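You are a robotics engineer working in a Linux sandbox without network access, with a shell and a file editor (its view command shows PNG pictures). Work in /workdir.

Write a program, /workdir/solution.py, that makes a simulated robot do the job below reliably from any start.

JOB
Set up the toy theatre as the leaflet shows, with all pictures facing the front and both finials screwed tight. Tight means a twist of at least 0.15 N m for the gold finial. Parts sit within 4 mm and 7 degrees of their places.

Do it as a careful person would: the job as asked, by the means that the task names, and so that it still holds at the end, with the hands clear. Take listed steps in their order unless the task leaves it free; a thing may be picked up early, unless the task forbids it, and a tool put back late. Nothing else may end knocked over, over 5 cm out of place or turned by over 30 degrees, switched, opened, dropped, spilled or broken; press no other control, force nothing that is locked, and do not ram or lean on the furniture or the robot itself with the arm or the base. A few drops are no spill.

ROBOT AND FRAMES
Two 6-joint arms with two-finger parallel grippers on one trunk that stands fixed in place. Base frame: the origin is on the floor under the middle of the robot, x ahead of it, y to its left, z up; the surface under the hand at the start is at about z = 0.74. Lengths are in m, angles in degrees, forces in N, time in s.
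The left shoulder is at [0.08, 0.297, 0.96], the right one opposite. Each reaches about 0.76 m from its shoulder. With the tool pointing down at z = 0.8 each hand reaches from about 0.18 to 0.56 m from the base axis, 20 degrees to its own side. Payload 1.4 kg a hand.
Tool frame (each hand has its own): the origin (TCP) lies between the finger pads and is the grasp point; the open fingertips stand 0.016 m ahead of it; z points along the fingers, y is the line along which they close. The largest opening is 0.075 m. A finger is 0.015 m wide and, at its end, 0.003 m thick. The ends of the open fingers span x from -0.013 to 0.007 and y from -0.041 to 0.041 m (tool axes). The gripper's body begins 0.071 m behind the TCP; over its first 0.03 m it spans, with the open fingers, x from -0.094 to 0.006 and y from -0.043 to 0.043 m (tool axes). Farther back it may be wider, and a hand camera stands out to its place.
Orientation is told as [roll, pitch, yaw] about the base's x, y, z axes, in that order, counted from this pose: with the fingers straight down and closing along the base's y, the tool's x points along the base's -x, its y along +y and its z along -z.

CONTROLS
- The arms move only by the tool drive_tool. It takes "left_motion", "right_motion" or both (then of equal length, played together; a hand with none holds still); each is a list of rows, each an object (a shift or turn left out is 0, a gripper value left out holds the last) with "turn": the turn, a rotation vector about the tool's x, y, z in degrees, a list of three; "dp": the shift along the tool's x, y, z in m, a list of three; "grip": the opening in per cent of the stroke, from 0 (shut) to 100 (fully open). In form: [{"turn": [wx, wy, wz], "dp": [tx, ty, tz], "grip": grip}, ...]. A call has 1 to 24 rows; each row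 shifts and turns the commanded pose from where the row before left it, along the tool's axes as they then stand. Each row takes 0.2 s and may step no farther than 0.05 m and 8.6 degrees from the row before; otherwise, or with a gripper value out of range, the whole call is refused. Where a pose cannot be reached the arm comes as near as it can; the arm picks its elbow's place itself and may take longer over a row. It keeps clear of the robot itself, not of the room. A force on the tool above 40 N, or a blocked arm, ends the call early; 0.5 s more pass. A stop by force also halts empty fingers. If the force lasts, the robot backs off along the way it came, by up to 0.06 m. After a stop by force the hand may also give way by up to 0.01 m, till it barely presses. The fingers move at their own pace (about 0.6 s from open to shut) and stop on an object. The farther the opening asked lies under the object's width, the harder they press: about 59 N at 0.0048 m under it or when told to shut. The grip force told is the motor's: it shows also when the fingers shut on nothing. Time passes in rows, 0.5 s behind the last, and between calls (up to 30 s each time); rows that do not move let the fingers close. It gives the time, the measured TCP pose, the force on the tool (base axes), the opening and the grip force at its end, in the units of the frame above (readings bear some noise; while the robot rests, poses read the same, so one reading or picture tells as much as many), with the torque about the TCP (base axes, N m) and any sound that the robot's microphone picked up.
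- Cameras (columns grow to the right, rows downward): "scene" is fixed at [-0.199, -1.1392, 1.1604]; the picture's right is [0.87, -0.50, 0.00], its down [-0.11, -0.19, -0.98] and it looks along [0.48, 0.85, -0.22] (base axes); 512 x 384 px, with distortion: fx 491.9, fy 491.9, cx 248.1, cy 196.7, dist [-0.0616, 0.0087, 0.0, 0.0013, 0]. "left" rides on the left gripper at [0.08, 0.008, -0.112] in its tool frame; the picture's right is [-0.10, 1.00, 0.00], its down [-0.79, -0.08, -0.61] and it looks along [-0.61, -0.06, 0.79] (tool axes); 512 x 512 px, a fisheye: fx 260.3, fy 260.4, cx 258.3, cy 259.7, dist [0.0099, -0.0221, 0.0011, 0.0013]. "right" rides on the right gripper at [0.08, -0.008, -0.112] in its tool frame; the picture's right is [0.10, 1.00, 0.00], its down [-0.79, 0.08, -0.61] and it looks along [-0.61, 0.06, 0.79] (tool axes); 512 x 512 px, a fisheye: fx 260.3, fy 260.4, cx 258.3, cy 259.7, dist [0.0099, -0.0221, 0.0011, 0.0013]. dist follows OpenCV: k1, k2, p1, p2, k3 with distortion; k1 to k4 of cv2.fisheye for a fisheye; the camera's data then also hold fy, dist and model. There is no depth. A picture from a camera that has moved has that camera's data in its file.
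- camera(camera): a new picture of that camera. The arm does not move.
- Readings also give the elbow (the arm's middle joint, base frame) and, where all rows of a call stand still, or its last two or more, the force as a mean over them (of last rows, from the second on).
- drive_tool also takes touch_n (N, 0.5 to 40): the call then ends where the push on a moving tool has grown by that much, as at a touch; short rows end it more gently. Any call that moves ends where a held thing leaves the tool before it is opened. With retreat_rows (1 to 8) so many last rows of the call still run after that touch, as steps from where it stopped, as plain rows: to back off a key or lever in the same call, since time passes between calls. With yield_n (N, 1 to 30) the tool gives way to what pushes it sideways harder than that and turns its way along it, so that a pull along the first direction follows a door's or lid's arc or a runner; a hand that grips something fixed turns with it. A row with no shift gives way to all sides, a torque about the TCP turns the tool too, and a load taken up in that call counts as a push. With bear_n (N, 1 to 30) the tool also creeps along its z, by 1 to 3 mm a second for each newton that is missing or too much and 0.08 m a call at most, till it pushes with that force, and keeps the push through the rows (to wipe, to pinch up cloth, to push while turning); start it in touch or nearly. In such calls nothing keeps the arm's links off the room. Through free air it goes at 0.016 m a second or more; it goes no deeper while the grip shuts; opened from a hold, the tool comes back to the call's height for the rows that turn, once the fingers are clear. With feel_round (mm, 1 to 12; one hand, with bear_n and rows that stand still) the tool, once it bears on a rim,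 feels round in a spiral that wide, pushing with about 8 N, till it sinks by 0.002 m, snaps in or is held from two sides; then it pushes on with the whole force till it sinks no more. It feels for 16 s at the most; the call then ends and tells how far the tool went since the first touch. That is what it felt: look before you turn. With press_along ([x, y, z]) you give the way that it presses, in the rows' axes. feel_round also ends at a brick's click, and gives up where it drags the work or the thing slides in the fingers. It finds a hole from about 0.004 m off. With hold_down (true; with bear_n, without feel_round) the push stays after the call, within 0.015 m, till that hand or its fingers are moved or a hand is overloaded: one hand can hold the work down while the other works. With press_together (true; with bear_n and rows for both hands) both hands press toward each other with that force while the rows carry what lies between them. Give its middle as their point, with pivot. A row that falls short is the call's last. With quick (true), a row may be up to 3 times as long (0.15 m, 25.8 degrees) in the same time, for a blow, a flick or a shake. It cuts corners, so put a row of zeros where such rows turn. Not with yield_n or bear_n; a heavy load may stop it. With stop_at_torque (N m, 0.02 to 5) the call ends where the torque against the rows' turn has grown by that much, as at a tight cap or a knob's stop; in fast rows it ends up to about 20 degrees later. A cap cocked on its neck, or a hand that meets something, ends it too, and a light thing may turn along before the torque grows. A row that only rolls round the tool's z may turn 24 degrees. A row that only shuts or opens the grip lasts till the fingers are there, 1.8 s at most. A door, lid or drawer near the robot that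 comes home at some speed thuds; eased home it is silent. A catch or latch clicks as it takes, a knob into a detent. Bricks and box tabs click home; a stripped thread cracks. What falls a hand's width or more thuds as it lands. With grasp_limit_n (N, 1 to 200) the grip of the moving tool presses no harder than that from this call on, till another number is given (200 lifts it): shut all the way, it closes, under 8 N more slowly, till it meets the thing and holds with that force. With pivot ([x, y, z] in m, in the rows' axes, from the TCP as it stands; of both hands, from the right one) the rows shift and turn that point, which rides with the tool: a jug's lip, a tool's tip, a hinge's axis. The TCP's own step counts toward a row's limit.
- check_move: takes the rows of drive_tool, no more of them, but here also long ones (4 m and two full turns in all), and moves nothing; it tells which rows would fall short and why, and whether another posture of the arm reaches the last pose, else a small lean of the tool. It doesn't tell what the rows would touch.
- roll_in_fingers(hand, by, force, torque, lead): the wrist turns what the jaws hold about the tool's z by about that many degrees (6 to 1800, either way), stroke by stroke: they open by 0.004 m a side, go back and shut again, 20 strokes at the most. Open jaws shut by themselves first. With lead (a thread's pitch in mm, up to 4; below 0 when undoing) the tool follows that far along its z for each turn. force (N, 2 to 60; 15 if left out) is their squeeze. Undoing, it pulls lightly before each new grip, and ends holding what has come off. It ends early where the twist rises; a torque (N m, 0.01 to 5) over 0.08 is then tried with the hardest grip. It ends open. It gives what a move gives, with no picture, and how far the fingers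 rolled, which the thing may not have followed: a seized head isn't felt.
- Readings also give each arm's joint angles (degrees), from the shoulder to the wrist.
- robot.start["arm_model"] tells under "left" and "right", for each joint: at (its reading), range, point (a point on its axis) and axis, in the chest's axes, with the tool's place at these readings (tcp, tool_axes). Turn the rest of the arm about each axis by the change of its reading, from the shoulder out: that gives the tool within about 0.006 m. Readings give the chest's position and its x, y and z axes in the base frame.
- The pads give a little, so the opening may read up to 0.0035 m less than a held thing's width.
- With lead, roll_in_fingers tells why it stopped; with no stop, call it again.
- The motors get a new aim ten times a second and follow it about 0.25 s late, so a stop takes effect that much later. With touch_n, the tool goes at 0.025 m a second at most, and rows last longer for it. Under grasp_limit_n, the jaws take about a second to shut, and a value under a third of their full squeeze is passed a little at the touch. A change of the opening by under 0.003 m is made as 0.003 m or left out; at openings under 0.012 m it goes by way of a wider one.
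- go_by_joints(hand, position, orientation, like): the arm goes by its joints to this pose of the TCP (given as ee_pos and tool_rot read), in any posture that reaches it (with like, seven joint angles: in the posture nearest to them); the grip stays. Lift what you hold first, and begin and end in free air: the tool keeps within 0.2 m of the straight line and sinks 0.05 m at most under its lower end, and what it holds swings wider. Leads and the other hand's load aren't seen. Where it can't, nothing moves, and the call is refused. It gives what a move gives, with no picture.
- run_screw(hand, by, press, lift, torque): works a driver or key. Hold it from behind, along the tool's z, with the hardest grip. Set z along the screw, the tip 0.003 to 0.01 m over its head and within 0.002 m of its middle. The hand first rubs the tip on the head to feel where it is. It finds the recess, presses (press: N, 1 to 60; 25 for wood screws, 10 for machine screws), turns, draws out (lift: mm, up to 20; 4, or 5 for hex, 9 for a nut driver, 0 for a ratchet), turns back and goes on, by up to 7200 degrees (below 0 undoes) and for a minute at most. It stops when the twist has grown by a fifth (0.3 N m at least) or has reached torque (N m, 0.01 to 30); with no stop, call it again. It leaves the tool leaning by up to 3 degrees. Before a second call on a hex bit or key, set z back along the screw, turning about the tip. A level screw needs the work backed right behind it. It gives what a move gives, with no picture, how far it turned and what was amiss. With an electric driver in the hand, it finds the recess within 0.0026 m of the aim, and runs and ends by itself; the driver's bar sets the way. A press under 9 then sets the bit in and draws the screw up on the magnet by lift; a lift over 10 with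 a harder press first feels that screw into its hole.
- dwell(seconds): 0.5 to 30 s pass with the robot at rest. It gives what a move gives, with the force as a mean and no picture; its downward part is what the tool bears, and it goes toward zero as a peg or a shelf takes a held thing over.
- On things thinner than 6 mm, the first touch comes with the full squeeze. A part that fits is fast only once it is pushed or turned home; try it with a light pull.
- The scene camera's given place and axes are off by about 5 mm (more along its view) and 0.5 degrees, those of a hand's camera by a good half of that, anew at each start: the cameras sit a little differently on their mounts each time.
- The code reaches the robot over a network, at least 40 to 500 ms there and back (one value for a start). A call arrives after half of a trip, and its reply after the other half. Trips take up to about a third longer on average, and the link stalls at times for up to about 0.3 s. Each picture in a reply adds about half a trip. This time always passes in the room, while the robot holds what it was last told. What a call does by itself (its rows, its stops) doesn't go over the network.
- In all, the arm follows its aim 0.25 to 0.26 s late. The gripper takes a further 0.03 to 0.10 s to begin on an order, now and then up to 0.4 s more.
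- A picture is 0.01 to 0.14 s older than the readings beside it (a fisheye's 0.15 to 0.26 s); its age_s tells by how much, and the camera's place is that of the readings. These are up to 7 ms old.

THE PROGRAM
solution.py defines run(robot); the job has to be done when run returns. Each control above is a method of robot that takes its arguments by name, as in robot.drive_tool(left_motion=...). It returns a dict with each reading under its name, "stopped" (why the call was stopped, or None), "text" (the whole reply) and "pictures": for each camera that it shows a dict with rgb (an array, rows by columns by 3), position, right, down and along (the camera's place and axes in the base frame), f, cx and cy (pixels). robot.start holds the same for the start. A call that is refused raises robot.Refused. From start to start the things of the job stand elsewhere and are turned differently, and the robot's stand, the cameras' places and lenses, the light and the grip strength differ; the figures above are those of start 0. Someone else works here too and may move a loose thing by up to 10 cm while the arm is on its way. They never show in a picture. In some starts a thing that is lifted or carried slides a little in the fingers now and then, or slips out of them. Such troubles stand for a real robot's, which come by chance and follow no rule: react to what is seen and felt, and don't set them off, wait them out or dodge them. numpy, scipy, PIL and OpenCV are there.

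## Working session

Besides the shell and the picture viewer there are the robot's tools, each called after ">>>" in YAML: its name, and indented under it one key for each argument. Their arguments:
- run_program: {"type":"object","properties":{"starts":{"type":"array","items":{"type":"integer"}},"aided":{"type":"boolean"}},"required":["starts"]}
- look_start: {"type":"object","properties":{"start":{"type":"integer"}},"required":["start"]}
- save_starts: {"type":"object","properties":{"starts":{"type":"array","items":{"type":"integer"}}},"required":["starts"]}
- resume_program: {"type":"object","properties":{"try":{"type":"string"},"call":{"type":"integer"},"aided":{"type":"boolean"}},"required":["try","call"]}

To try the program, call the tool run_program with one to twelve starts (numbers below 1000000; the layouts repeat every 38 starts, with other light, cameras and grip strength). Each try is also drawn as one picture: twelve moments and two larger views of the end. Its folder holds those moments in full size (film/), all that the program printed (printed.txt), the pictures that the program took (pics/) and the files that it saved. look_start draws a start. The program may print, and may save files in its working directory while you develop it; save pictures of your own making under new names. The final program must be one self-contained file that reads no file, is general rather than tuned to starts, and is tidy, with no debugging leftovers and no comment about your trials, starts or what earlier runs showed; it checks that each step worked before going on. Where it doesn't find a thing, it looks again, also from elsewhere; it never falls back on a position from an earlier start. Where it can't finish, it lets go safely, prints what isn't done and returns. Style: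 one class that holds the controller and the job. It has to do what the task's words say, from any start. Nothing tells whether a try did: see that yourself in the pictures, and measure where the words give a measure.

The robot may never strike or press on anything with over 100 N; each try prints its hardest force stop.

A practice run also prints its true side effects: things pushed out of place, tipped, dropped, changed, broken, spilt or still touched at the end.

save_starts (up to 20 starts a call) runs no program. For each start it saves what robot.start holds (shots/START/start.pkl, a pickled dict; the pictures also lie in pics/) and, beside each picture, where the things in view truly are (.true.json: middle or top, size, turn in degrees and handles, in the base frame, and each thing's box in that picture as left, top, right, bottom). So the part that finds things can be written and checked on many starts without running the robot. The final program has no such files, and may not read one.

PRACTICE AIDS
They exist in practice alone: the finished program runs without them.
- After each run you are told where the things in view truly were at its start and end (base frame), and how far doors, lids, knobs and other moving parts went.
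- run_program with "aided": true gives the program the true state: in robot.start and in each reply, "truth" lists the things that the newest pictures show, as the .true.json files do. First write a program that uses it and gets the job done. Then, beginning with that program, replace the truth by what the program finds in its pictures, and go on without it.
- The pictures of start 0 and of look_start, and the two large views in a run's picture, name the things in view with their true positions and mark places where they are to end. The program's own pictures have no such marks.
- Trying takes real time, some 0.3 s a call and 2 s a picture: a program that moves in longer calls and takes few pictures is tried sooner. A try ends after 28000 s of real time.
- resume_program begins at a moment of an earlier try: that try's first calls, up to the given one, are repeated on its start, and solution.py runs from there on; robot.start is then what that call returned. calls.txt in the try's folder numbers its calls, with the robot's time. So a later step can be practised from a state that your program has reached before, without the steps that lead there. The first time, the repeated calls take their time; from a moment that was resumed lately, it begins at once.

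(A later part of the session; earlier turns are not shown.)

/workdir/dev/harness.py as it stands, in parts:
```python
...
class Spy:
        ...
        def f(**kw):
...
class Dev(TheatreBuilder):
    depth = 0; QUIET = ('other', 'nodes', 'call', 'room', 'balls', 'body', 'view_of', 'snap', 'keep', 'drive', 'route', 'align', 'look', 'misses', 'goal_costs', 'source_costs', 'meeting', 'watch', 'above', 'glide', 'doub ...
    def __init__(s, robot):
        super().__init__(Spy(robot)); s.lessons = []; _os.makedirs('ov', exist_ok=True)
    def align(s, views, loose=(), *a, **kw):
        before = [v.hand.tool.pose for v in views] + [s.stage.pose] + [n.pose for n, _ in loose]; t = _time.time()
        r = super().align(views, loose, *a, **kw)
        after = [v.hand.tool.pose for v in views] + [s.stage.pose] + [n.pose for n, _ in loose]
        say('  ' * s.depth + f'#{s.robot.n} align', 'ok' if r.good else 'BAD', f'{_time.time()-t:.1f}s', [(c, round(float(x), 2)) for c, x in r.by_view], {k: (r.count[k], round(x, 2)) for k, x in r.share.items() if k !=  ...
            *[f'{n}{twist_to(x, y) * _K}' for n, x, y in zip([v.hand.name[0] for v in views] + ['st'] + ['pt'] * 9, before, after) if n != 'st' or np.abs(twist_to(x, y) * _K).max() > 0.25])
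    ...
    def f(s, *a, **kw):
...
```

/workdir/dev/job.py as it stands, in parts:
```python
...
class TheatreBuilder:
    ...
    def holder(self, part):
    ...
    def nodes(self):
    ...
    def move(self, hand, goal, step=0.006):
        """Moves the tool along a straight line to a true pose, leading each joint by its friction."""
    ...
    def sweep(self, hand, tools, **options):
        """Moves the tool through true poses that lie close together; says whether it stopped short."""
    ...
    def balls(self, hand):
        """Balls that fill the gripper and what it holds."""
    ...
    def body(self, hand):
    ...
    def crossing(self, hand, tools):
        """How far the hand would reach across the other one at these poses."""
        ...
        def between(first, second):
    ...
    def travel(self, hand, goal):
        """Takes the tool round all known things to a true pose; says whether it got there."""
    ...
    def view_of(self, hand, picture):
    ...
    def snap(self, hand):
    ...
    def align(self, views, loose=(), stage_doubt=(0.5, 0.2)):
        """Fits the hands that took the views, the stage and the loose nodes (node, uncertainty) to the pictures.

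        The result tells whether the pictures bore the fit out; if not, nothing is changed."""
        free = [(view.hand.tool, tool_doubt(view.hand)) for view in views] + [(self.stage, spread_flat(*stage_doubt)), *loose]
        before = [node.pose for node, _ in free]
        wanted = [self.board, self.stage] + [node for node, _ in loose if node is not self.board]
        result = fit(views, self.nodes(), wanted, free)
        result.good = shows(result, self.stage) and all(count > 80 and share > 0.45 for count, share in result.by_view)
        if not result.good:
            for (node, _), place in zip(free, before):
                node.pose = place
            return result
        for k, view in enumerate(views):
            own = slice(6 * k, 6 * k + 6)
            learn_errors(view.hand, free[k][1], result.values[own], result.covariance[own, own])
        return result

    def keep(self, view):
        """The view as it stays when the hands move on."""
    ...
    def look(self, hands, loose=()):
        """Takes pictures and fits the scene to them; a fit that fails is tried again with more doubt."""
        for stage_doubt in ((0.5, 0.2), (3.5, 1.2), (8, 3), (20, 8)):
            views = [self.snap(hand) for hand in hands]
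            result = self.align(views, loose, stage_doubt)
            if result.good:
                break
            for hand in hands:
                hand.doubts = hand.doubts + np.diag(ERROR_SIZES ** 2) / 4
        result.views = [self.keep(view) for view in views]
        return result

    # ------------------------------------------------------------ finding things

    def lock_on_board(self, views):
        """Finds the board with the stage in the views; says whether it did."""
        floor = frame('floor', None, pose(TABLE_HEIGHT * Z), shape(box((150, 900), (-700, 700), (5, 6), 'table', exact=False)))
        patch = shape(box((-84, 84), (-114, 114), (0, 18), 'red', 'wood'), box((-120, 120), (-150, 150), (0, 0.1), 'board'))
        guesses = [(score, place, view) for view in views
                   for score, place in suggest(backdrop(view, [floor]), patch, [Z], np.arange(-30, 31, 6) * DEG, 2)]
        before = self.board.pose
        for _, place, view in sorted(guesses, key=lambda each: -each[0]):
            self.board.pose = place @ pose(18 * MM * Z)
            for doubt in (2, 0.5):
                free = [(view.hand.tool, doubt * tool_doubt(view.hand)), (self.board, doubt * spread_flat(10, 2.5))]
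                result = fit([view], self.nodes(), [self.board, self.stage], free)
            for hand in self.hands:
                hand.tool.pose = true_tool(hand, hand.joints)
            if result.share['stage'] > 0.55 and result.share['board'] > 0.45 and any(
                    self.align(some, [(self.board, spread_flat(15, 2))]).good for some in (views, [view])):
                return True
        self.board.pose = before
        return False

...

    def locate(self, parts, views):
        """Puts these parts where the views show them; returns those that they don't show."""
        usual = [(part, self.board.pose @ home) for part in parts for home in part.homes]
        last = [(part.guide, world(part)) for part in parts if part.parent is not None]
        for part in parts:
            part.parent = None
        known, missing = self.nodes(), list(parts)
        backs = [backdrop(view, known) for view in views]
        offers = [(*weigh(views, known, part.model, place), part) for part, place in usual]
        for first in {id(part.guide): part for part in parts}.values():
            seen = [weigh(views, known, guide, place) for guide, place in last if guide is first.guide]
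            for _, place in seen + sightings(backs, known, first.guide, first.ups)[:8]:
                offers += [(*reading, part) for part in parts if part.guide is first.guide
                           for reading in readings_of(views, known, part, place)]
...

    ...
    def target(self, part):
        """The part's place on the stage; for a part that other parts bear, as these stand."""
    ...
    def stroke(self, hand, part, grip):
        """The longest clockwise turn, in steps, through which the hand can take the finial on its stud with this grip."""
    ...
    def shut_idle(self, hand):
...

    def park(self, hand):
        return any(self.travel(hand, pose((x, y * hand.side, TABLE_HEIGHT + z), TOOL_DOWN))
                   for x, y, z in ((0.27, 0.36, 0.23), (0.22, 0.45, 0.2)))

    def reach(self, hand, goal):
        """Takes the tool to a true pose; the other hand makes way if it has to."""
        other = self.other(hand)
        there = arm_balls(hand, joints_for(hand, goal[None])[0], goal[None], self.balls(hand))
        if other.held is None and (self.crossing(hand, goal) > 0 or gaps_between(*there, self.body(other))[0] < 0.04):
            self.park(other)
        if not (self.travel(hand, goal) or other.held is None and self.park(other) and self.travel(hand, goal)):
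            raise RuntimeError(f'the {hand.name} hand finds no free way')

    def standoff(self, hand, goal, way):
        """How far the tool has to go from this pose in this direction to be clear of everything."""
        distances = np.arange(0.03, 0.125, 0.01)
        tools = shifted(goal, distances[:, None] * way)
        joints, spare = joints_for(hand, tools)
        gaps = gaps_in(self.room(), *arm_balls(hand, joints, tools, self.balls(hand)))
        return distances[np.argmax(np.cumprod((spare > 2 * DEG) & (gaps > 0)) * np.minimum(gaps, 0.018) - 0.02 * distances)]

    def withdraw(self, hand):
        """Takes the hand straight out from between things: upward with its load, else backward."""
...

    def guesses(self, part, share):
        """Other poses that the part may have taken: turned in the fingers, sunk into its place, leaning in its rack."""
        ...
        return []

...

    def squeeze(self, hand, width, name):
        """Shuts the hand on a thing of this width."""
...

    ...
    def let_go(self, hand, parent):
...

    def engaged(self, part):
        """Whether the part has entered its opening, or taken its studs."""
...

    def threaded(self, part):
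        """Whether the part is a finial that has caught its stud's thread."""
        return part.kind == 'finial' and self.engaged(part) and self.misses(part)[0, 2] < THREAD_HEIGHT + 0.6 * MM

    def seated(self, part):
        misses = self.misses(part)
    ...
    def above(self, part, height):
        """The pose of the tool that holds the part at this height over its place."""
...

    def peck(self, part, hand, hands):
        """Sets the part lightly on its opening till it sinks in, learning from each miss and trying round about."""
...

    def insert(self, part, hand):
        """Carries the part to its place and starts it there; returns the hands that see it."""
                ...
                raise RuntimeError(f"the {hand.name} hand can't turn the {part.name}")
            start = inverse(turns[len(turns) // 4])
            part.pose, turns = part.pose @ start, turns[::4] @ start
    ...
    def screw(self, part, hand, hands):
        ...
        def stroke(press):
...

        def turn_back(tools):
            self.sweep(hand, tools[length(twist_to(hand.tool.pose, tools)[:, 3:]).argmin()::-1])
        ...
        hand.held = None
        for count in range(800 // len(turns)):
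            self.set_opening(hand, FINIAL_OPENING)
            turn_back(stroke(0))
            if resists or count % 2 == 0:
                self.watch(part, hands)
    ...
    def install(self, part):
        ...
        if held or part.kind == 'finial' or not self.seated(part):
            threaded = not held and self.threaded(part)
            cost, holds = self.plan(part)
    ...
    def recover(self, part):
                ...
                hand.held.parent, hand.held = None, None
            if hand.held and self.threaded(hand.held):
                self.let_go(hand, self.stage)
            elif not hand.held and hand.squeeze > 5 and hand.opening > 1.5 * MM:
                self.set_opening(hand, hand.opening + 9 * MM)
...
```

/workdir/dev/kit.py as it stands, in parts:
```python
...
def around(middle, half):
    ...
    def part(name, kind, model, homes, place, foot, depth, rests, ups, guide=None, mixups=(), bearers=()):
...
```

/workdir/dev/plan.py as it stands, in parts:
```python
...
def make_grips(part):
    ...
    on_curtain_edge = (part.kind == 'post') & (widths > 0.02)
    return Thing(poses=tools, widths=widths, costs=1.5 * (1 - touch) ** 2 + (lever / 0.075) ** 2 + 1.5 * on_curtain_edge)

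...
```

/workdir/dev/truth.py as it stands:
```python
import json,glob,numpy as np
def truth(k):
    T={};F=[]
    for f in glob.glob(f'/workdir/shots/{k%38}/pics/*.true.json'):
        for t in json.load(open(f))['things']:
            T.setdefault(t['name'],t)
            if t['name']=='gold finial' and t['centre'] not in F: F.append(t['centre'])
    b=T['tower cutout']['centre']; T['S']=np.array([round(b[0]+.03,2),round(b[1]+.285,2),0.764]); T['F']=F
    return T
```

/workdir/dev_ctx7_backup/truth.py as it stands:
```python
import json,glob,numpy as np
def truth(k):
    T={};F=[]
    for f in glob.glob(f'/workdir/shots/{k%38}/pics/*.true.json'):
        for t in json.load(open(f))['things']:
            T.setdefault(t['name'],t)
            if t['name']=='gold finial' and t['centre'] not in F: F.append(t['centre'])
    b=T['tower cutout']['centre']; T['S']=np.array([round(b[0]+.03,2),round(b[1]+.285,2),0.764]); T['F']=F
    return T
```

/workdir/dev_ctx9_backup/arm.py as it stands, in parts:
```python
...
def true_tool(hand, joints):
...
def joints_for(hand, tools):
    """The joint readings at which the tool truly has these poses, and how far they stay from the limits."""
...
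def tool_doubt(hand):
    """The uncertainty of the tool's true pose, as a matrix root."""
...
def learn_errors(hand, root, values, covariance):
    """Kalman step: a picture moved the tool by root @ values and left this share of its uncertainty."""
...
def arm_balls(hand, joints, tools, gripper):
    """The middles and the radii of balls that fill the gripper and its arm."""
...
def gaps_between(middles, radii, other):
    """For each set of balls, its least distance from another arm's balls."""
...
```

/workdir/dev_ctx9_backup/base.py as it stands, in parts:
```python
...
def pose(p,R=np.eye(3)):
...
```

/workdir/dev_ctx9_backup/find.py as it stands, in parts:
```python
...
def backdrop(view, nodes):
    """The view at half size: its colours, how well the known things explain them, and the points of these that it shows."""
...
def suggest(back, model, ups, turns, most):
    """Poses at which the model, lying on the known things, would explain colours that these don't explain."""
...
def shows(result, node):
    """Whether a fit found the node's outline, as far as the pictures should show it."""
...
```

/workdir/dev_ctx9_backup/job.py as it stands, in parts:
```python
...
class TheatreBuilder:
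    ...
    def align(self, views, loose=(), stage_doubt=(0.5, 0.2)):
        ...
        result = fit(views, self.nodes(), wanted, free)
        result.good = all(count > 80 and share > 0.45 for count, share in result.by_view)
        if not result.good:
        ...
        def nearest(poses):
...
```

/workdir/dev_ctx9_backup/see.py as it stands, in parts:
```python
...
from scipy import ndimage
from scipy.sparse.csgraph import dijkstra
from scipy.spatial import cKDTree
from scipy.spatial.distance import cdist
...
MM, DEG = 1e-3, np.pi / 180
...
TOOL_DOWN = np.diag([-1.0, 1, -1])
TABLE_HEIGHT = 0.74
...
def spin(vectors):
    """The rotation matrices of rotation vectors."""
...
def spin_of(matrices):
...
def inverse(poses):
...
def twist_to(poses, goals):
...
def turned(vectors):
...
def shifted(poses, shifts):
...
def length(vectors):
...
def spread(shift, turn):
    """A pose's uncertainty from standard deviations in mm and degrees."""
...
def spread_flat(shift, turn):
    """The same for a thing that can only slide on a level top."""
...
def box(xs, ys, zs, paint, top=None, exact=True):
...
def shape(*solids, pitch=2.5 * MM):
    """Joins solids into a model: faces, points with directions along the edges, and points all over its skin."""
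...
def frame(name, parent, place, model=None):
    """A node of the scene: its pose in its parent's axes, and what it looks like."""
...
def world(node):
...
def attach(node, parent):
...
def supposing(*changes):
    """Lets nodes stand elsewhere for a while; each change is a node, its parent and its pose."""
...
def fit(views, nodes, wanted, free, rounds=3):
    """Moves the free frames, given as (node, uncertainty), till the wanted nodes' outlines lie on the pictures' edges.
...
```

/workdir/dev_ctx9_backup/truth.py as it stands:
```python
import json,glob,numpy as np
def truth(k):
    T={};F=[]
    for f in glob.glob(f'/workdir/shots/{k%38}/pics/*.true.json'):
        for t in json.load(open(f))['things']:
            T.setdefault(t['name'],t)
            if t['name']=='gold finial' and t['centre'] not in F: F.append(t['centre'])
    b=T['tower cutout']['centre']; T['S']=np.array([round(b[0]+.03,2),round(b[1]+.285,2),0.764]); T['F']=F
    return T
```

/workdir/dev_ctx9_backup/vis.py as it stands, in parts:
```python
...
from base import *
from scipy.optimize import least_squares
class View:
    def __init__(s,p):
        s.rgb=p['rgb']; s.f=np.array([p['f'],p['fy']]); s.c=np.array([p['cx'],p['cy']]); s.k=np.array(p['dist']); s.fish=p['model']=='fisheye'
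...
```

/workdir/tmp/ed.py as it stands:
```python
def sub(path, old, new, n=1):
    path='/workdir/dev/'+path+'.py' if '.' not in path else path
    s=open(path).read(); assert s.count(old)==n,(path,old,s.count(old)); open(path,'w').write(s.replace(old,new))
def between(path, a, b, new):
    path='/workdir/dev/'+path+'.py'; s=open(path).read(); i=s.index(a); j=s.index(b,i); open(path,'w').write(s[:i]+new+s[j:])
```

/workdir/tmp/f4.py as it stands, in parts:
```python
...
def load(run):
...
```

View /workdir/tmp/m.jpg

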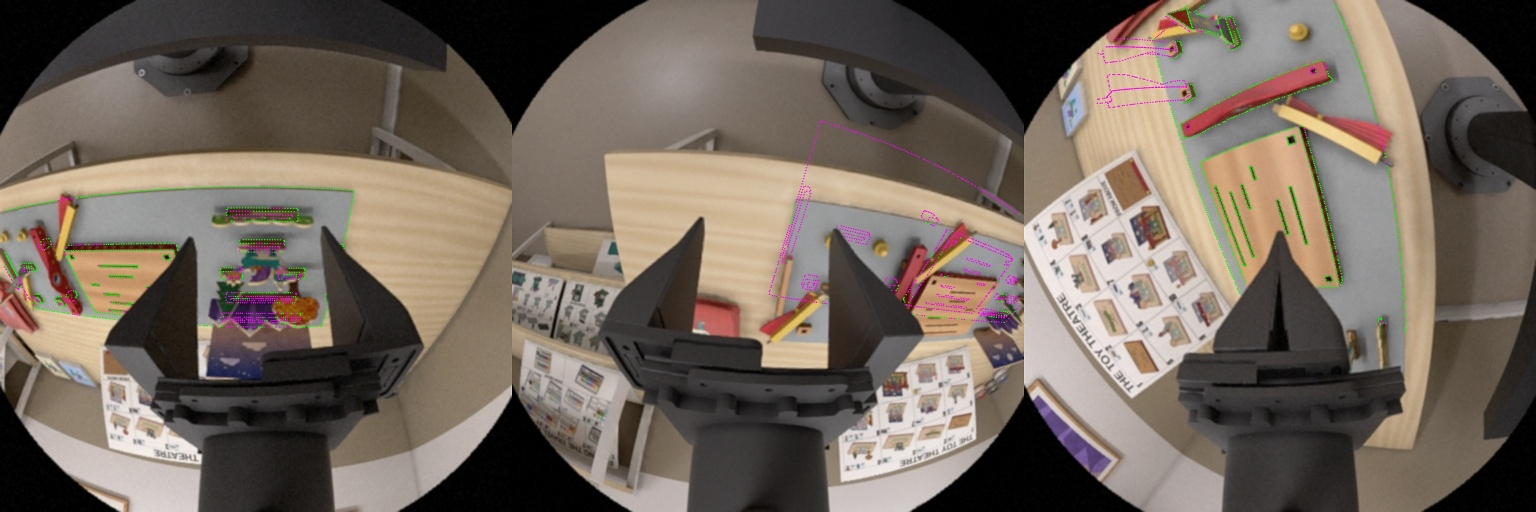

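```bash
cd /workdir
cat > tmp/e2.py <<'EOF'
from ed import *
sub('plan', "+ 1.5 * on_curtain_edge)", "+ 3.5 * on_curtain_edge)")
sub('job', "result.good = shows(result, self.stage) and all(count", "result.good = all(count")
sub('job', "for stage_doubt in ((0.5, 0.2), (3.5, 1.2), (8, 3), (20, 8)):", "for stage_doubt in ((0.5, 0.2), (3.5, 1.2), (8, 3), (20, 8)):")
sub('job', '''        result.views = [self.keep(view) for view in views]
        return result
''', '''        result.views = [self.keep(view) for view in views]
        if result.good and not shows(result, self.stage):
            self.refit(self.stage, result, world(self.stage), spread_flat(15, 8), 0.25)
        return result

    def refit(self, node, result, guess, doubt, margin):
        """Fits the node alone to the result's views from this pose on; it stays there if it shows better by the margin."""
        name, before, node.pose = node.name, node.pose, inverse(world(node.parent)) @ guess
        trial = fit(result.views, self.nodes(), [node], [(node, doubt)])
        if trial.share[name] > result.share[name] + margin and trial.count[name] > 0.7 * result.count[name]:
            result.share[name], result.count[name] = trial.share[name], trial.count[name]
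        else:
            node.pose = before
''')
between('job', "    def guesses(self, part, share):", "    def squeeze(", '''    def guesses(self, part, before, share):
        """Other poses that the part may have taken: shifted, turned in the fingers, sunk into its place, leaning in its rack."""
        others = [world(part.parent) @ before] if share < 0.7 else []
        if self.holder(part):
            others += [part.parent.pose @ turned(angle * DEG * Y) @ before for angle in (-50, -25, 25, 50) if share < 0.45]
        elif length(self.misses(part)).max() < 0.02:
            others += [self.target(part)]
        elif part.kind == 'cutout' and world(part)[2, 2] > 0.98:
            others += [self.board.pose @ part.homes[0] @ turned(angle * DEG * Y) for angle in (-4, 4)]
        return others

    def watch(self, part, hands, scale=1):
        """Looks at the part and brings its pose up to date; if it doesn't show there, it looks again round about."""
        before = part.pose
        for doubt in (scale, 6):
            bearers = [(each, self.doubt(each, hands, 0.5)) for each in part.bearers if each.parent is self.stage]
            result = self.look(hands, [(part, self.doubt(part, hands, doubt)), *bearers])
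            if result.good:
                for guess in self.guesses(part, before, result.share[part.name]):
                    self.refit(part, result, guess, self.doubt(part, hands, 3), 0.12 if self.holder(part) else 0.04)
                if shows(result, part):
                    return result
            part.pose = before
        raise RuntimeError(f"the {part.name} isn't seen where it should be")

''')
# ---- first lock
between('job', "    def lock_on_board(self, views):", "    def locate(", '''    def board_in(self, view, hints):
        """The board's pose in the axes of the tool that took the view; None if the view doesn't show it."""
        floor = frame('floor', None, pose(TABLE_HEIGHT * Z), shape(box((150, 900), (-700, 700), (5, 6), 'table', exact=False)))
        patch = shape(box((-84, 84), (-114, 114), (0, 18), 'red', 'wood'), box((-120, 120), (-150, 150), (0, 0.1), 'board'))
        places = suggest(backdrop(view, [floor]), patch, [Z], np.arange(-30, 31, 6) * DEG, 2)
        tool, offers = view.hand.tool, [(0, None)]
        for guess in [place @ pose(18 * MM * Z) for _, place in places] + hints:
            with supposing((self.board, None, guess), (self.stage, self.board, pose()), (tool, None, tool.pose)):
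                for doubt in (2, 1, 0.5):
                    free = [(tool, min(doubt, 1) * tool_doubt(view.hand)), (self.board, doubt * spread_flat(12, 2.5))]
                    result = fit([view], self.nodes(), [self.board, self.stage], free)
                if result.share['stage'] > 0.5 and result.share['board'] > 0.45:
                    offers.append((result.by_view[0][1], inverse(tool.pose) @ self.board.pose))
        return max(offers, key=lambda offer: offer[0])[1]

    def lock_on_board(self, views):
        """Finds the board in each view, and lets the hands share what they disagree by; returns how many saw it."""
        def level(values):
            return pose((*values[:2], self.board.pose[2, 3]), spin(values[2] * Z))

        def errors(values):
            return [np.linalg.solve(tool_doubt(hand), twist_to(hand.tool.pose, level(values) @ inverse(place)))
                    for hand, place in seen.values()]

        seen, hints = {}, []
        for view in (*views, views[0]):
            place = None if view.hand.name in seen else self.board_in(view, hints)
            if place is not None:
                seen[view.hand.name] = view.hand, place
                values = least_squares(lambda values: np.concatenate(errors(values)), (0.45, 0, 0)).x
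                hints = [level(values + (0, 0, turn * DEG)) for turn in (0, -5, 5)]
        if seen:
            for (hand, _), error in zip(seen.values(), errors(values)):
                learn_errors(hand, tool_doubt(hand), error, 0.1 * np.eye(6))
                hand.tool.pose = true_tool(hand, hand.joints)
            self.board.pose = level(values)
        return len(seen)

    def find_board(self):
        """Finds the board in the first pictures, or else in new ones; the table stays where it is from then on."""
        views = [self.view_of(hand, self.robot.start['pictures'][hand.name]) for hand in self.hands]
        for view in views:
            fit([view], view.hand.fingers, view.hand.fingers, [(view.eye, spread(3, 0.3))])
        if self.lock_on_board(views) < 2:
            self.seek_board()
        self.table.parent, self.table.pose = None, self.board.pose

    def seek_board(self):
        """Looks for the board with both hands from above."""
        counts = []
        for x, y in ((0.33, 0.2), (0.38, 0.14), (0.27, 0.3)):
            for hand in self.hands:
                self.shut_idle(hand)
                self.travel(hand, pose((x, y * hand.side, TABLE_HEIGHT + 0.26), spin(-15 * DEG * Y) @ TOOL_DOWN))
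            counts.append(self.lock_on_board([self.snap(hand) for hand in self.hands]))
            if counts[-1] == 2:
                return
        if not any(counts):
            raise RuntimeError("the board with the stage isn't found")

''')
sub('see', "from scipy.sparse.csgraph import dijkstra\n", "from scipy.optimize import least_squares\nfrom scipy.sparse.csgraph import dijkstra\n")
# ---- reach
between('job', "    def park(self, hand):", "    def standoff(", '''    def park(self, hand):
        """Takes the hand out of the way to its own side; says whether it got there."""
        spots = [pose((x, y * hand.side, TABLE_HEIGHT + z), TOOL_DOWN) for x, y, z in ((0.27, 0.36, 0.23), (0.22, 0.45, 0.2))]
        if any(self.travel(hand, spot) for spot in spots):
            return True
        self.withdraw(hand)
        return any(self.travel(hand, spot) for spot in spots)

    def reach(self, hand, goal):
        """Takes the tool to a true pose; the other hand makes way if it has to."""
        other = self.other(hand)
        there = arm_balls(hand, joints_for(hand, goal[None])[0], goal[None], self.balls(hand))
        if other.held is None and (self.crossing(hand, goal) > 0 or gaps_between(*there, self.body(other))[0] < 0.04):
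            self.park(other)
        if self.travel(hand, goal):
            return
        if other.held is None:
            self.park(other)
        if not any(self.travel(hand, goal) for _ in range(2)):
            raise RuntimeError(f'the {hand.name} hand finds no free way')

''')
# ---- finial
between('job', "    def engaged(self, part):", "    def seated(", '''    def threaded(self, part):
        """Whether the part is a finial that stands free on its stud."""
        return part.kind == 'finial' and not self.holder(part) and (np.abs(self.misses(part)) < (0.006, 0.006, 0.01)).all()

''')
between('job', "    def peck(self, part, hand, hands):", "    def insert(", '''    def touch(self, part, hand, hands, offset, look):
        """Lifts the part a little and sets it down again this far from its place; returns where its feet come to rest."""
        self.move(hand, self.above(part, part.depth + 7 * MM), 0.004)
        if look:
            self.watch(part, hands)
        self.move(hand, shifted(self.above(part, 0), world(self.stage)[:3, :3] @ offset), 0.002)
        self.watch(part, hands)
        return self.misses(part)

    def peck(self, part, hand, hands):
        """Sets the part lightly on its opening till it sinks in, learning from each miss and trying round about.

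        A finial sinks so little that it first stands beside its bore on the stud, to show the height of a miss."""
        aim, sunk, drift = (part.depth - 3.5 * MM) * Z, part.depth - 1.5 * MM, np.zeros(3)
        if part.kind == 'finial':
            inward = -5 * MM * np.sign(part.place[1, 3]) * Y
            rim = np.clip(self.touch(part, hand, hands, aim + inward - MM * Z, True)[0, 2], *around(part.depth, 2.5 * MM))
            aim, sunk = (rim - 5 * MM) * Z, rim - 2.1 * MM
        for attempt in range(22):
            offset = 0.55 * MM * np.sqrt(max(attempt - 2, 0)) * spin(2.4 * attempt * Z) @ X - drift / (attempt + 0.7)
            misses = self.touch(part, hand, hands, aim + offset, part.bearers or attempt % 4 == 0)
            if misses[:, 2].max() < sunk and length(misses[:, :2]).max() < 6 * MM:
                return
            drift += np.clip(misses.mean(0) * (1, 1, 0) - offset, -3 * MM, 3 * MM)
        raise RuntimeError(f"the {part.name} doesn't go in")

''')
sub('job', "start = inverse(turns[len(turns) // 4])", "start = inverse(turns[len(turns) // 6])")
between('job', "        def turn_back(tools):", "        for count in range(800", '''        def nearest(tools):
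            return length(twist_to(hand.tool.pose, tools)[:, 3:]).argmin()

        grip = inverse(part.pose)
        turns = self.stroke(hand, part, grip)
        attach(part, self.stage)
        hand.held = None
        resists = self.sweep(hand, stroke(3 * MM)[nearest(stroke(0)):], stop_at_torque=0.12)
''')
sub('job', "            turn_back(stroke(0))\n", "            self.sweep(hand, stroke(0)[nearest(stroke(0))::-1])\n")
sub('job', "threaded = not held and self.threaded(part)", "threaded = self.threaded(part)")
sub('job', '''            if hand.held and self.threaded(hand.held):
                self.let_go(hand, self.stage)
            elif not hand.held and''', '''            if not hand.held and''')
sub('harness', "'guesses', 'second_guess',", "'guesses', 'refit', 'touch', 'board_in',")
EOF
PYTHONPATH=tmp python tmp/e2.py && grep -n "engaged" dev/*.py; cat > tmp/u3.py <<'EOF'
# first lock on saved starts
import sys,pickle,time; sys.path.insert(0,'/workdir/dev')
from job import *
from truth import truth
np.set_printoptions(precision=1,suppress=True,linewidth=200)
class R: Refused=KeyError
for k in map(int,sys.argv[1:]):
    r=R(); r.start=pickle.load(open(f'/workdir/shots/{k}/start.pkl','rb')); d=TheatreBuilder(r); t=time.time()
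    views=[d.view_of(h,r.start['pictures'][h.name]) for h in d.hands]
    for v in views: fit([v],v.hand.fingers,v.hand.fingers,[(v.eye,spread(3,0.3))])
    n=d.lock_on_board(views); t=time.time()-t
    e=[twist_to(h.read,h.tool.pose)*np.r_[[1e3]*3,[1/DEG]*3] for h in d.hands]
    res=d.align(views)
    print(k,n,f'{t:.0f}s',(d.board.pose[:2,3]-truth(k)['S'][:2])*1e3,f'{spin_of(d.board.pose[:3,:3])[2]/DEG:.1f}',np.round([s for c,s in res.by_view],2)*100,*e,flush=True)
EOF
(python tmp/u3.py $(seq 0 2 37) > tmp/a.txt 2>&1 & python tmp/u3.py $(seq 1 2 37) > tmp/b.txt 2>&1; wait); cat tmp/a.txt tmp/b.txt | sed 's/  */ /g; s/\[ /[/g' | cut -c1-140
```

```text
dev/harness.py:29:    depth = 0; QUIET = ('other', 'nodes', 'call', 'room', 'balls', 'body', 'view_of', 'snap', 'keep', 'drive', 'route', 'align', 'look', 'misses', 'goal_costs', 'source_costs', 'meeting', 'watch', 'above', 'glide', 'doubt', 'standoff', 'withdraw', 'close_in', 'let_go', 'target', 'stroke', 'scattered', 'swung', 'pulled', 'shut_idle', 'squeeze', 'engaged', 'seated', 'free_spots', 'handle_hold', 'next_part', 'build', 'reach', 'outlook', 'holder', 'crossing', 'guesses', 'refit', 'touch', 'board_in', 'threaded', 'settle', 'regrip', 'prepare', 'assemble')
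0 2 7s [-0.8 -0.3] 0.6 [60. 69.] [4. -2.9 -1.4 2.7 0.7 0.4] [-2.7 -0.9 0.3 1.1 -0.2 1.2]
2 2 9s [-1.7 -9.5] -1.8 [60. 69.] [-5.5 -1.5 -0.2 -0.2 -0.6 -4. ] [14.3 3.3 0.7 -0.1 3. 0.4]
4 2 9s [7.4 8.7] 3.1 [54. 76.] [8.3 1.9 -0.7 0.1 1.2 2. ] [-9.2 -4.8 -0.3 1.7 -1. 0.2]
6 2 9s [-1.1 -5.7] -1.1 [61. 69.] [-3.3 -4.7 -0.8 -0.6 -2.6 -0.8] [5.5 6.8 -0.1 -1.2 2.1 -0.1]
8 2 8s [-0.2 -5.6] -0.6 [65. 72.] [-2.4 0.6 0.5 -1.3 0.1 0.9] [-0.8 -0.3 -2. 1.8 -3.5 -1.5]
10 2 12s [-2. -4.5] -1.4 [60. 75.] [-3.8 0.2 -0.9 0.6 -2.7 2.3] [0.1 -2.2 -0.1 1.4 -0.3 -2.1]
12 2 7s [-1.3 6.4] 0.5 [71. 71.] [4.6 -2.6 4.5 0.3 1.7 -0.8] [-1.8 1.8 0.8 -0.6 -3.5 1.1]
14 2 11s [-5.3 -3.2] -2.1 [64. 77.] [-3.6 0.6 -0.5 1.8 -3.5 -2. ] [2.5 -4.1 0.5 3. 1.1 1.6]
16 2 9s [0.9 2.9] 1.1 [63. 74.] [4.1 0.6 -0.1 -0.1 2. 2.1] [-8.4 -1.6 1.4 0.3 -3.1 -0.2]
18 2 10s [-2.1 -6.3] -1.6 [65. 83.] [-2.4 0.5 -0.3 1.1 -1.6 2.5] [-0.6 -4.3 3.8 2.6 -0.8 -2.2]
20 2 12s [0.9 -3. ] -0.6 [62. 78.] [-4.1 0.9 1. -2. -0.6 2.2] [0.9 1.6 -1.2 -0.7 -1.1 -2.9]
22 2 12s [1. -0.] 0.2 [60. 74.] [0.9 0.4 0.4 0.2 -0.3 -0.6] [-0.9 -0.2 -1.4 -0.7 0.1 0.9]
24 2 10s [-4.5 0.5] -0.6 [64. 71.] [0.2 -7.8 0.1 1.2 2.2 -1. ] [4.6 9.2 1.1 -2.5 0.2 -1.3]
26 2 6s [-2.2 -5.3] -0.1 [66. 71.] [-0.1 2.2 0.2 -2.2 2.5 0.6] [2.2 1.4 0.2 -1.4 1.9 -1.7]
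28 2 12s [2.2 -2.8] 0.3 [65. 76.] [-0.8 -3.3 -0.6 0.5 0.9 -0.4] [0.1 4.5 -0.6 -1.2 -2.4 -0.1]
30 2 11s [-2. -4.4] -0.9 [62. 69.] [-1.9 -1.3 0.4 -1.6 -1.6 -2.1] [6.6 3.2 -0.9 0.1 1.5 1.5]
32 2 4s [0.3 -2.1] 0.8 [61. 71.] [3.5 2.8 -0.7 -1. 3.3 1.2] [-2.1 -3.6 -0.8 1.8 -1. -0.9]
34 2 4s [4.5 -3.1] 0.4 [67. 74.] [-1.8 -3.1 -0.3 0.1 -1.4 0.9] [-1.6 4.2 -0.5 -1.3 -2.3 -1. ]
36 0 1s [30. -20.] 0.0 [59. 64.] [-0. 0. -0. 0. -0. 0.] [0. 0. 0. -0. 0. -0.]
1 2 8s [-1.1 -3.8] -0.5 [65. 77.] [-1.2 0.2 -0.9 0.8 3. -1.8] [4.8 1.5 -0.4 -1.2 0.4 0.7]
3 2 7s [-0.2 -0.7] 0.3 [69. 78.] [1.8 0.3 -0.6 -1.3 -0.6 -0.8] [0.2 -0.5 -0.9 1.3 -0.4 1.6]
5 2 6s [2.7 -0.6] 0.4 [66. 72.] [1.3 2.1 0.4 0.1 -2.8 0.8] [-4.5 -2.1 0.3 -0.6 -1.5 1.8]
7 2 9s [0.3 0.5] -0.3 [59. 73.] [-0.6 1.3 -0.3 -0.1 -3.2 1.1] [-2.7 -3.4 0.8 1.7 0.8 -0.1]
9 2 8s [2.1 -2.5] -0.4 [61. 77.] [-3.3 -0.5 -1.1 -1. -0.9 0.7] [-0.1 4.3 1.2 -3.5 -0.2 -1.5]
11 2 7s [-2.4 -4.9] 0.2 [67. 76.] [2.4 -0.4 -1.3 -1.4 2.4 2.2] [-0.7 4.3 2.5 -3.7 3.2 -1.8]
13 2 7s [6.9 0.2] -0.4 [65. 70.] [-7.8 1.2 -0.5 -0.3 -1.9 0.6] [-2.9 -1.7 0.2 0.9 -4.7 -2.8]
15 2 8s [1.6 0.1] -0.2 [62. 73.] [-1.7 0.3 -0.6 -1.3 -3.4 0.1] [-2.8 -0.5 -0.4 1.3 -1.4 0.3]
17 2 9s [-1.8 6.4] 0.0 [60. 75.] [3.4 8. 1.3 -0.3 -2.2 1.3] [-1.9 -11. -2.8 2.5 6.2 1.2]
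19 2 7s [-4.3 -6.1] -1.7 [64. 78.] [-4.1 0.9 -0.8 -1.6 0.5 -0.9] [5.1 1. -0.4 0.4 0. -0.2]
21 2 7s [6.1 -2.1] -0.5 [63. 62.] [-8.6 0.4 -0. -1.8 -4.3 2.2] [-2.7 1.1 -0.6 0.1 -0.4 -3.4]
23 2 9s [-3.6 -1.6] -2.5 [68. 68.] [-4. 1.3 0.1 0.6 -1.2 -1.7] [3.1 -6. 1.5 5.3 -0.5 1. ]
25 2 8s [-0.2 5.7] 0.8 [65. 72.] [3.5 3.7 -0.6 -0.6 -2. 0.1] [-4.5 -6.9 1.6 3.4 1.6 1.5]
27 2 10s [-3.9 -6. ] 0.0 [64. 76.] [2.6 -0.8 -1.8 -1.7 2.3 -0.2] [4.2 1.6 -1.6 1.1 3.9 0.2]
29 2 10s [-4.3 -0.8] -0.2 [65. 73.] [2.6 6.8 -1.3 -1.1 2.4 -0.5] [-0.4 -8.8 -0.9 3.9 1.2 0.8]
31 2 10s [1.3 1.6] 1.2 [60. 71.] [4.4 1.4 -1.2 1.1 3. -1.8] [-0.2 -0.5 -1.5 -2.4 1. 1.9]
33 2 6s [4.2 -2. ] -0.6 [68. 74.] [-5.9 -0.7 -0.6 -0.8 -2.9 0.9] [0.1 2. 0.3 -0.4 -0. -2.1]
35 2 4s [-0.9 -2. ] -0.1 [70. 68.] [-0.6 -4.9 -0.1 1.2 -0.2 1.6] [-1. 6.7 0.7 -3.1 1.2 -0.8]
37 2 9s [2.1 0.4] -0.0 [64. 70.] [-2.4 0.8 -0.5 -0.6 -1.2 0.3] [-2.2 1.3 0.8 -2.2 -2.4 -0.7]
```

>>> save_starts:
  starts: [40,41,42,43,44,46,47,48,49,51,52,53,54,56,57,58,59,60,62,63]

```text
shots/40: start.pkl, pics/000_scene.true.json, pics/000_right.true.json, pics/000_left.true.json
shots/41: start.pkl, pics/000_scene.true.json, pics/000_right.true.json, pics/000_left.true.json
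shots/42: start.pkl, pics/000_scene.true.json, pics/000_right.true.json, pics/000_left.true.json
shots/43: start.pkl, pics/000_scene.true.json, pics/000_right.true.json, pics/000_left.true.json
shots/44: start.pkl, pics/000_scene.true.json, pics/000_right.true.json, pics/000_left.true.json
shots/46: start.pkl, pics/000_scene.true.json, pics/000_right.true.json, pics/000_left.true.json
shots/47: start.pkl, pics/000_scene.true.json, pics/000_right.true.json, pics/000_left.true.json
shots/48: start.pkl, pics/000_scene.true.json, pics/000_right.true.json, pics/000_left.true.json
shots/49: start.pkl, pics/000_scene.true.json, pics/000_right.true.json, pics/000_left.true.json
shots/51: start.pkl, pics/000_scene.true.json, pics/000_right.true.json, pics/000_left.true.json
shots/52: start.pkl, pics/000_scene.true.json, pics/000_right.true.json, pics/000_left.true.json
shots/53: start.pkl, pics/000_scene.true.json, pics/000_right.true.json, pics/000_left.true.json
shots/54: start.pkl, pics/000_scene.true.json, pics/000_right.true.json, pics/000_left.true.json
shots/56: start.pkl, pics/000_scene.true.json, pics/000_right.true.json, pics/000_left.true.json
shots/57: start.pkl, pics/000_scene.true.json, pics/000_right.true.json, pics/000_left.true.json
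shots/58: start.pkl, pics/000_scene.true.json, pics/000_right.true.json, pics/000_left.true.json
shots/59: start.pkl, pics/000_scene.true.json, pics/000_right.true.json, pics/000_left.true.json
shots/60: start.pkl, pics/000_scene.true.json, pics/000_right.true.json, pics/000_left.true.json
shots/62: start.pkl, pics/000_scene.true.json, pics/000_right.true.json, pics/000_left.true.json
shots/63: start.pkl, pics/000_scene.true.json, pics/000_right.true.json, pics/000_left.true.json
```

```bash
cd /workdir && (python tmp/u3.py 40 41 42 43 44 46 47 48 49 51 > tmp/a.txt 2>&1 & python tmp/u3.py 52 53 54 56 57 58 59 60 62 63 > tmp/b.txt 2>&1; wait); cat tmp/a.txt tmp/b.txt | sed 's/  */ /g; s/\[ /[/g' | cut -d']' -f1,2 | tr '\n' ';'; echo; grep "^40" tmp/a.txt; ls tmp/lay*.pkl | tr '\n' ' '; cat > tmp/u4.py <<'EOF'
import sys; sys.path.insert(0,'/workdir/dev')
from truth import *
np.set_printoptions(precision=0,suppress=True,linewidth=200)
for k in range(38):
    T=truth(k); S=T['S']; o=f'{k} ({S[0]:.2f},{S[1]:.2f})'
    for n,s in(('left curtain post','L'),('right curtain post','R'),('theatre arch','A')):
        t=T.get(n); o+=f' {s}?' if t is None else ' '+s+'('+','.join(f'{x:.0f}' for x in (np.array(t['centre'])-S)*1e3)+f'|{[v for kk,v in t.items() if "turn" in kk or "yaw" in kk][0]:.0f})' if not(s=='A' and abs(t['centre'][2]-.774)<.002) else ''
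    print(o,*['F('+','.join(f'{x:.0f}' for x in (np.array(f)-S)*1e3)+')' for f in T['F'] if abs(f[0]-S[0]+.12)>.012 or abs(f[2]-.759)>.0011])
EOF
python tmp/u4.py
```

```text
40 2 10s [-2.2 -9.3] -1.8 [60. 69.;41 2 9s [1.8 0.4] 0.6 [67. 76.;42 2 11s [0.1 2.4] 1.9 [59. 74.;43 2 8s [3.5 -2.7] 0.5 [57. 65.;44 2 8s [-1.4 -5.6] -0.9 [61. 67.;46 2 12s [-0.7 -6.5] -0.7 [62. 73.;47 2 10s [-1.8 1. ] -0.7 [61. 81.;48 2 10s [5.4 -3.5] -0.6 [65. 72.;49 2 6s [-4.4 4. ] -0.0 [64. 78.;51 2 3s [7.2 0.2] -0.3 [60. 73.;52 2 6s [-3.1 -3.1] -2.2 [66. 77.;53 2 9s [0.9 0.1] -0.2 [61. 69.;54 2 6s [0.8 2.4] 1.1 [63. 73.;56 2 7s [5.4 -5.1] -0.6 [59. 73.;57 2 8s [-0.2 -1.4] -0.7 [70. 65.;58 2 8s [5.9 0.1] -0.2 [68. 65.;59 2 9s [1.6 -5.3] -1.1 [64. 77.;60 2 7s [1.8 0.7] 0.4 [62. 79.;62 2 9s [-3.1 -6.7] -0.7 [66. 69.;63 2 10s [0.2 5.7] 0.8 [67. 71.;
40 2 10s [-2.2 -9.3] -1.8 [60. 69.] [-5.3 -1.3 -0.  -0.3 -0.4 -4.1] [14.8  3.3  0.6 -0.3  3.3  0.4]
tmp/lay12.pkl tmp/lay15.pkl tmp/lay17.pkl tmp/lay19.pkl tmp/lay25.pkl tmp/lay29.pkl tmp/lay33.pkl tmp/lay36.pkl tmp/lay37.pkl tmp/lay4.pkl tmp/lay5.pkl tmp/lay7.pkl 0 (0.52,0.02) L(124,-383,-12|99) R(-121,-357,-10|103)
1 (0.47,0.02) L(-161,-86,-10|-154) R(-177,-351,-10|38) F(-105,-247,-5)
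2 (0.52,0.02) L(-128,-106,-10|-130) R(46,-356,-10|61)
3 (0.47,-0.03) L(-149,-44,-10|0) R(-123,-410,-12|-134)
4 (0.52,-0.08) L(127,-341,-8|174) R(95,-260,-10|-66) A(-184,7,-4|74) F(-147,-181,-5) F(-133,-297,-5)
5 (0.52,-0.08) L(133,-313,-12|-160) R(-33,-420,-3|-67) A(-176,-124,-4|-92)
6 (0.47,-0.13) L(110,-35,-10|-2) R(-99,-358,-10|100)
7 (0.37,0.02) L(75,-243,65|-91) R(50,-250,14|73) F(-103,-229,-5)
8 (0.47,-0.08) L(75,-243,65|-90) R(-79,-274,-10|-2)
9 (0.47,0.02) L(74,-243,65|-93) R(50,-291,-10|120)
10 (0.47,0.02) L(75,-243,65|-90) R(-135,-372,-8|-110) A(-169,-57,-3|72)
11 (0.42,-0.03) L(161,-208,-16|170) R(65,-359,-10|85) F(-102,-210,-5) F(-92,-270,-5)
12 (0.52,0.02) L(75,-243,65|-90) R(-20,-361,3|103)
13 (0.52,0.02) L(127,-305,-10|42) R(-171,-321,-10|-12)
14 (0.47,-0.03) L(75,-243,65|-90) R(-166,-283,-10|57) F(-105,-241,-5) F(-96,-285,-5)
15 (0.47,-0.03) L(-167,-123,-10|-61) R(-4,-372,6|-138) F(-106,-313,-5)
16 (0.52,0.07) L(-167,-69,-10|133) R(42,-359,-10|82) F(-84,-217,-5) F(-102,-292,-5)
17 (0.47,-0.08) L(-159,-92,-10|137) R(185,-356,-13|-96)
18 (0.52,0.07) L(75,-243,65|-90) R(111,-334,-10|152)
19 (0.52,-0.08) L(96,-421,-5|69) R(52,-279,-7|-14) F(-139,-221,-5) F(-153,-310,-5)
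20 (0.52,-0.08) L(126,-339,-10|171) R(-131,-379,-10|39)
21 (0.52,0.02) L(132,-394,-16|111) R(-91,-364,-10|164)
22 (0.52,-0.08) L(75,-243,65|-90) R(-165,-319,-10|36)
23 (0.37,-0.03) L(75,-243,65|-90) R(130,-299,-10|-119)
24 (0.42,-0.13) L(75,-243,65|-90) R(-161,-355,-10|-5) F(-133,-245,-5)
25 (0.47,-0.03) L(-168,-161,-9|-23) R(-163,-381,-10|-36)
26 (0.42,-0.08) L(142,-305,-13|178) R(85,-356,-9|-10)
27 (0.47,-0.03) L(139,-372,-10|113) R(-47,-345,-10|105) F(-107,-286,-5)
28 (0.42,0.02) L(140,-320,-11|-140) R(-110,-368,-10|137)
29 (0.42,-0.08) L(141,34,-13|-13) R(64,-306,-6|-76) F(-102,-213,-5)
30 (0.47,-0.13) L(75,-243,65|-90) R(125,-351,-10|149) A(-140,-30,-3|-113) F(-105,-212,-5)
31 (0.47,-0.03) L(129,-353,-10|125) R(-160,-318,-10|7)
32 (0.37,-0.03) L(-159,-105,-10|-1) R(74,-348,-10|-90)
33 (0.42,0.02) L(146,-307,-11|-114) R(89,-258,6|-100)
34 (0.47,0.02) L(-160,-56,-10|-136) R(-133,-370,-10|-142) A(-173,-192,-4|-84)
35 (0.47,-0.08) L(75,-243,65|-90) R(-94,-448,-16|-103)
36 (0.57,0.02) L(75,-243,65|-90) R(-198,-373,-13|170) A(-156,7,-3|-82)
37 (0.47,-0.03) L(-37,-51,21|117) R(116,-259,-5|131)
```

```bash
cd /workdir && (timeout 550 python tmp/p2.py 4 5 19 12 15 17 > tmp/a.txt 2>&1 & timeout 550 python tmp/p2.py 36 29 37 25 33 > tmp/b.txt 2>&1; wait); cat tmp/a.txt tmp/b.txt | grep -v "^The theatre\|^Not done" | sed 's/| fl.*| mo [0-9.]*//; s/  */ /g' | cut -c1-330
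```

```text
setback: no hand can take the left post to its place
4 [52. -8.] [shelve arch r [-136. -28.]] [drag l 110 c0.4] | ni 1.4 | rpo 7.4r23>l16 FAIL 39s
5 [52. -8.] [shelve arch r [-136. -28.]] [drag l 110 c0.4] | ni 1.4 | rpo 5.0r16>l16>r16 | lpo 9.6r41>l16>r16 | aar 0.4r4 | rfi 2.0r24 | lfi 2.8r24 [drag l -110 c0.4] 41s
19 [52. -8.] [drag l 110 c0.4] | ni 1.4 | lpo 2.9r16>l16 | rpo 8.6r23>l16 | aar 0.6r4 | rfi 2.0r24 | lfi 2.8r24 [drag l -110 c0.4] 41s
12 [52. 2.] [drag l 110 c0.4] | ni 1.4 | lpo 4.3r41 | rpo 3.2r16>l16 | aar 0.7r24 | rfi 2.6r24 | lfi 4.7r24 [drag l -110 c0.4] 23s
15 [47. -3.] | ni 4.3 | rpo 6.5r28>l16 | lpo 3.3l16>r16 | aar 0.5r24 | rfi 2.0r24 | lfi 4.4r24 35s
17 [47. -8.] | ni 3.0 | lpo 3.1r16>l16 | rpo 6.7r28>l16 | aar 0.5r24 | rfi 2.0r24 | lfi 3.2r24 31s
36 [57. 2.] [drag l 60 c0.4] | ni 2.6 | lpo 2.1r16 | rpo 3.1r16>l16 | aar 1.8l4 | rfi 2.0r24 | lfi 5.0r24 [drag l -120 c0.8] [drag r -110 c0.6] 53s
29 [42. -8.] | ni 1.3 | rpo 3.8r16>l16 | lpo 5.9r16>l16>r16 | aar 0.4r24 | rfi 2.0r24 | lfi 2.7r24 21s
37 [47. -3.] [shelve left post l [-128. 5.]] | ni 4.3 | lpo 2.8r16>l16 | rpo 3.5r16>l16 | aar 0.6r24 | rfi 2.0r24 | lfi 4.5r24 29s
25 [47. -3.] | ni 4.3 | lpo 2.9r16>l16 | rpo 3.5r16>l16 | aar 0.5r24 | rfi 2.0r24 | lfi 4.4r24 19s
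33 [42. 2.] | ni 1.6 | rpo 4.8r16>l16 | lpo 5.1r16>l16>r16 | aar 0.5r24 | rfi 2.0r24 | lfi 4.7r24 21s
```

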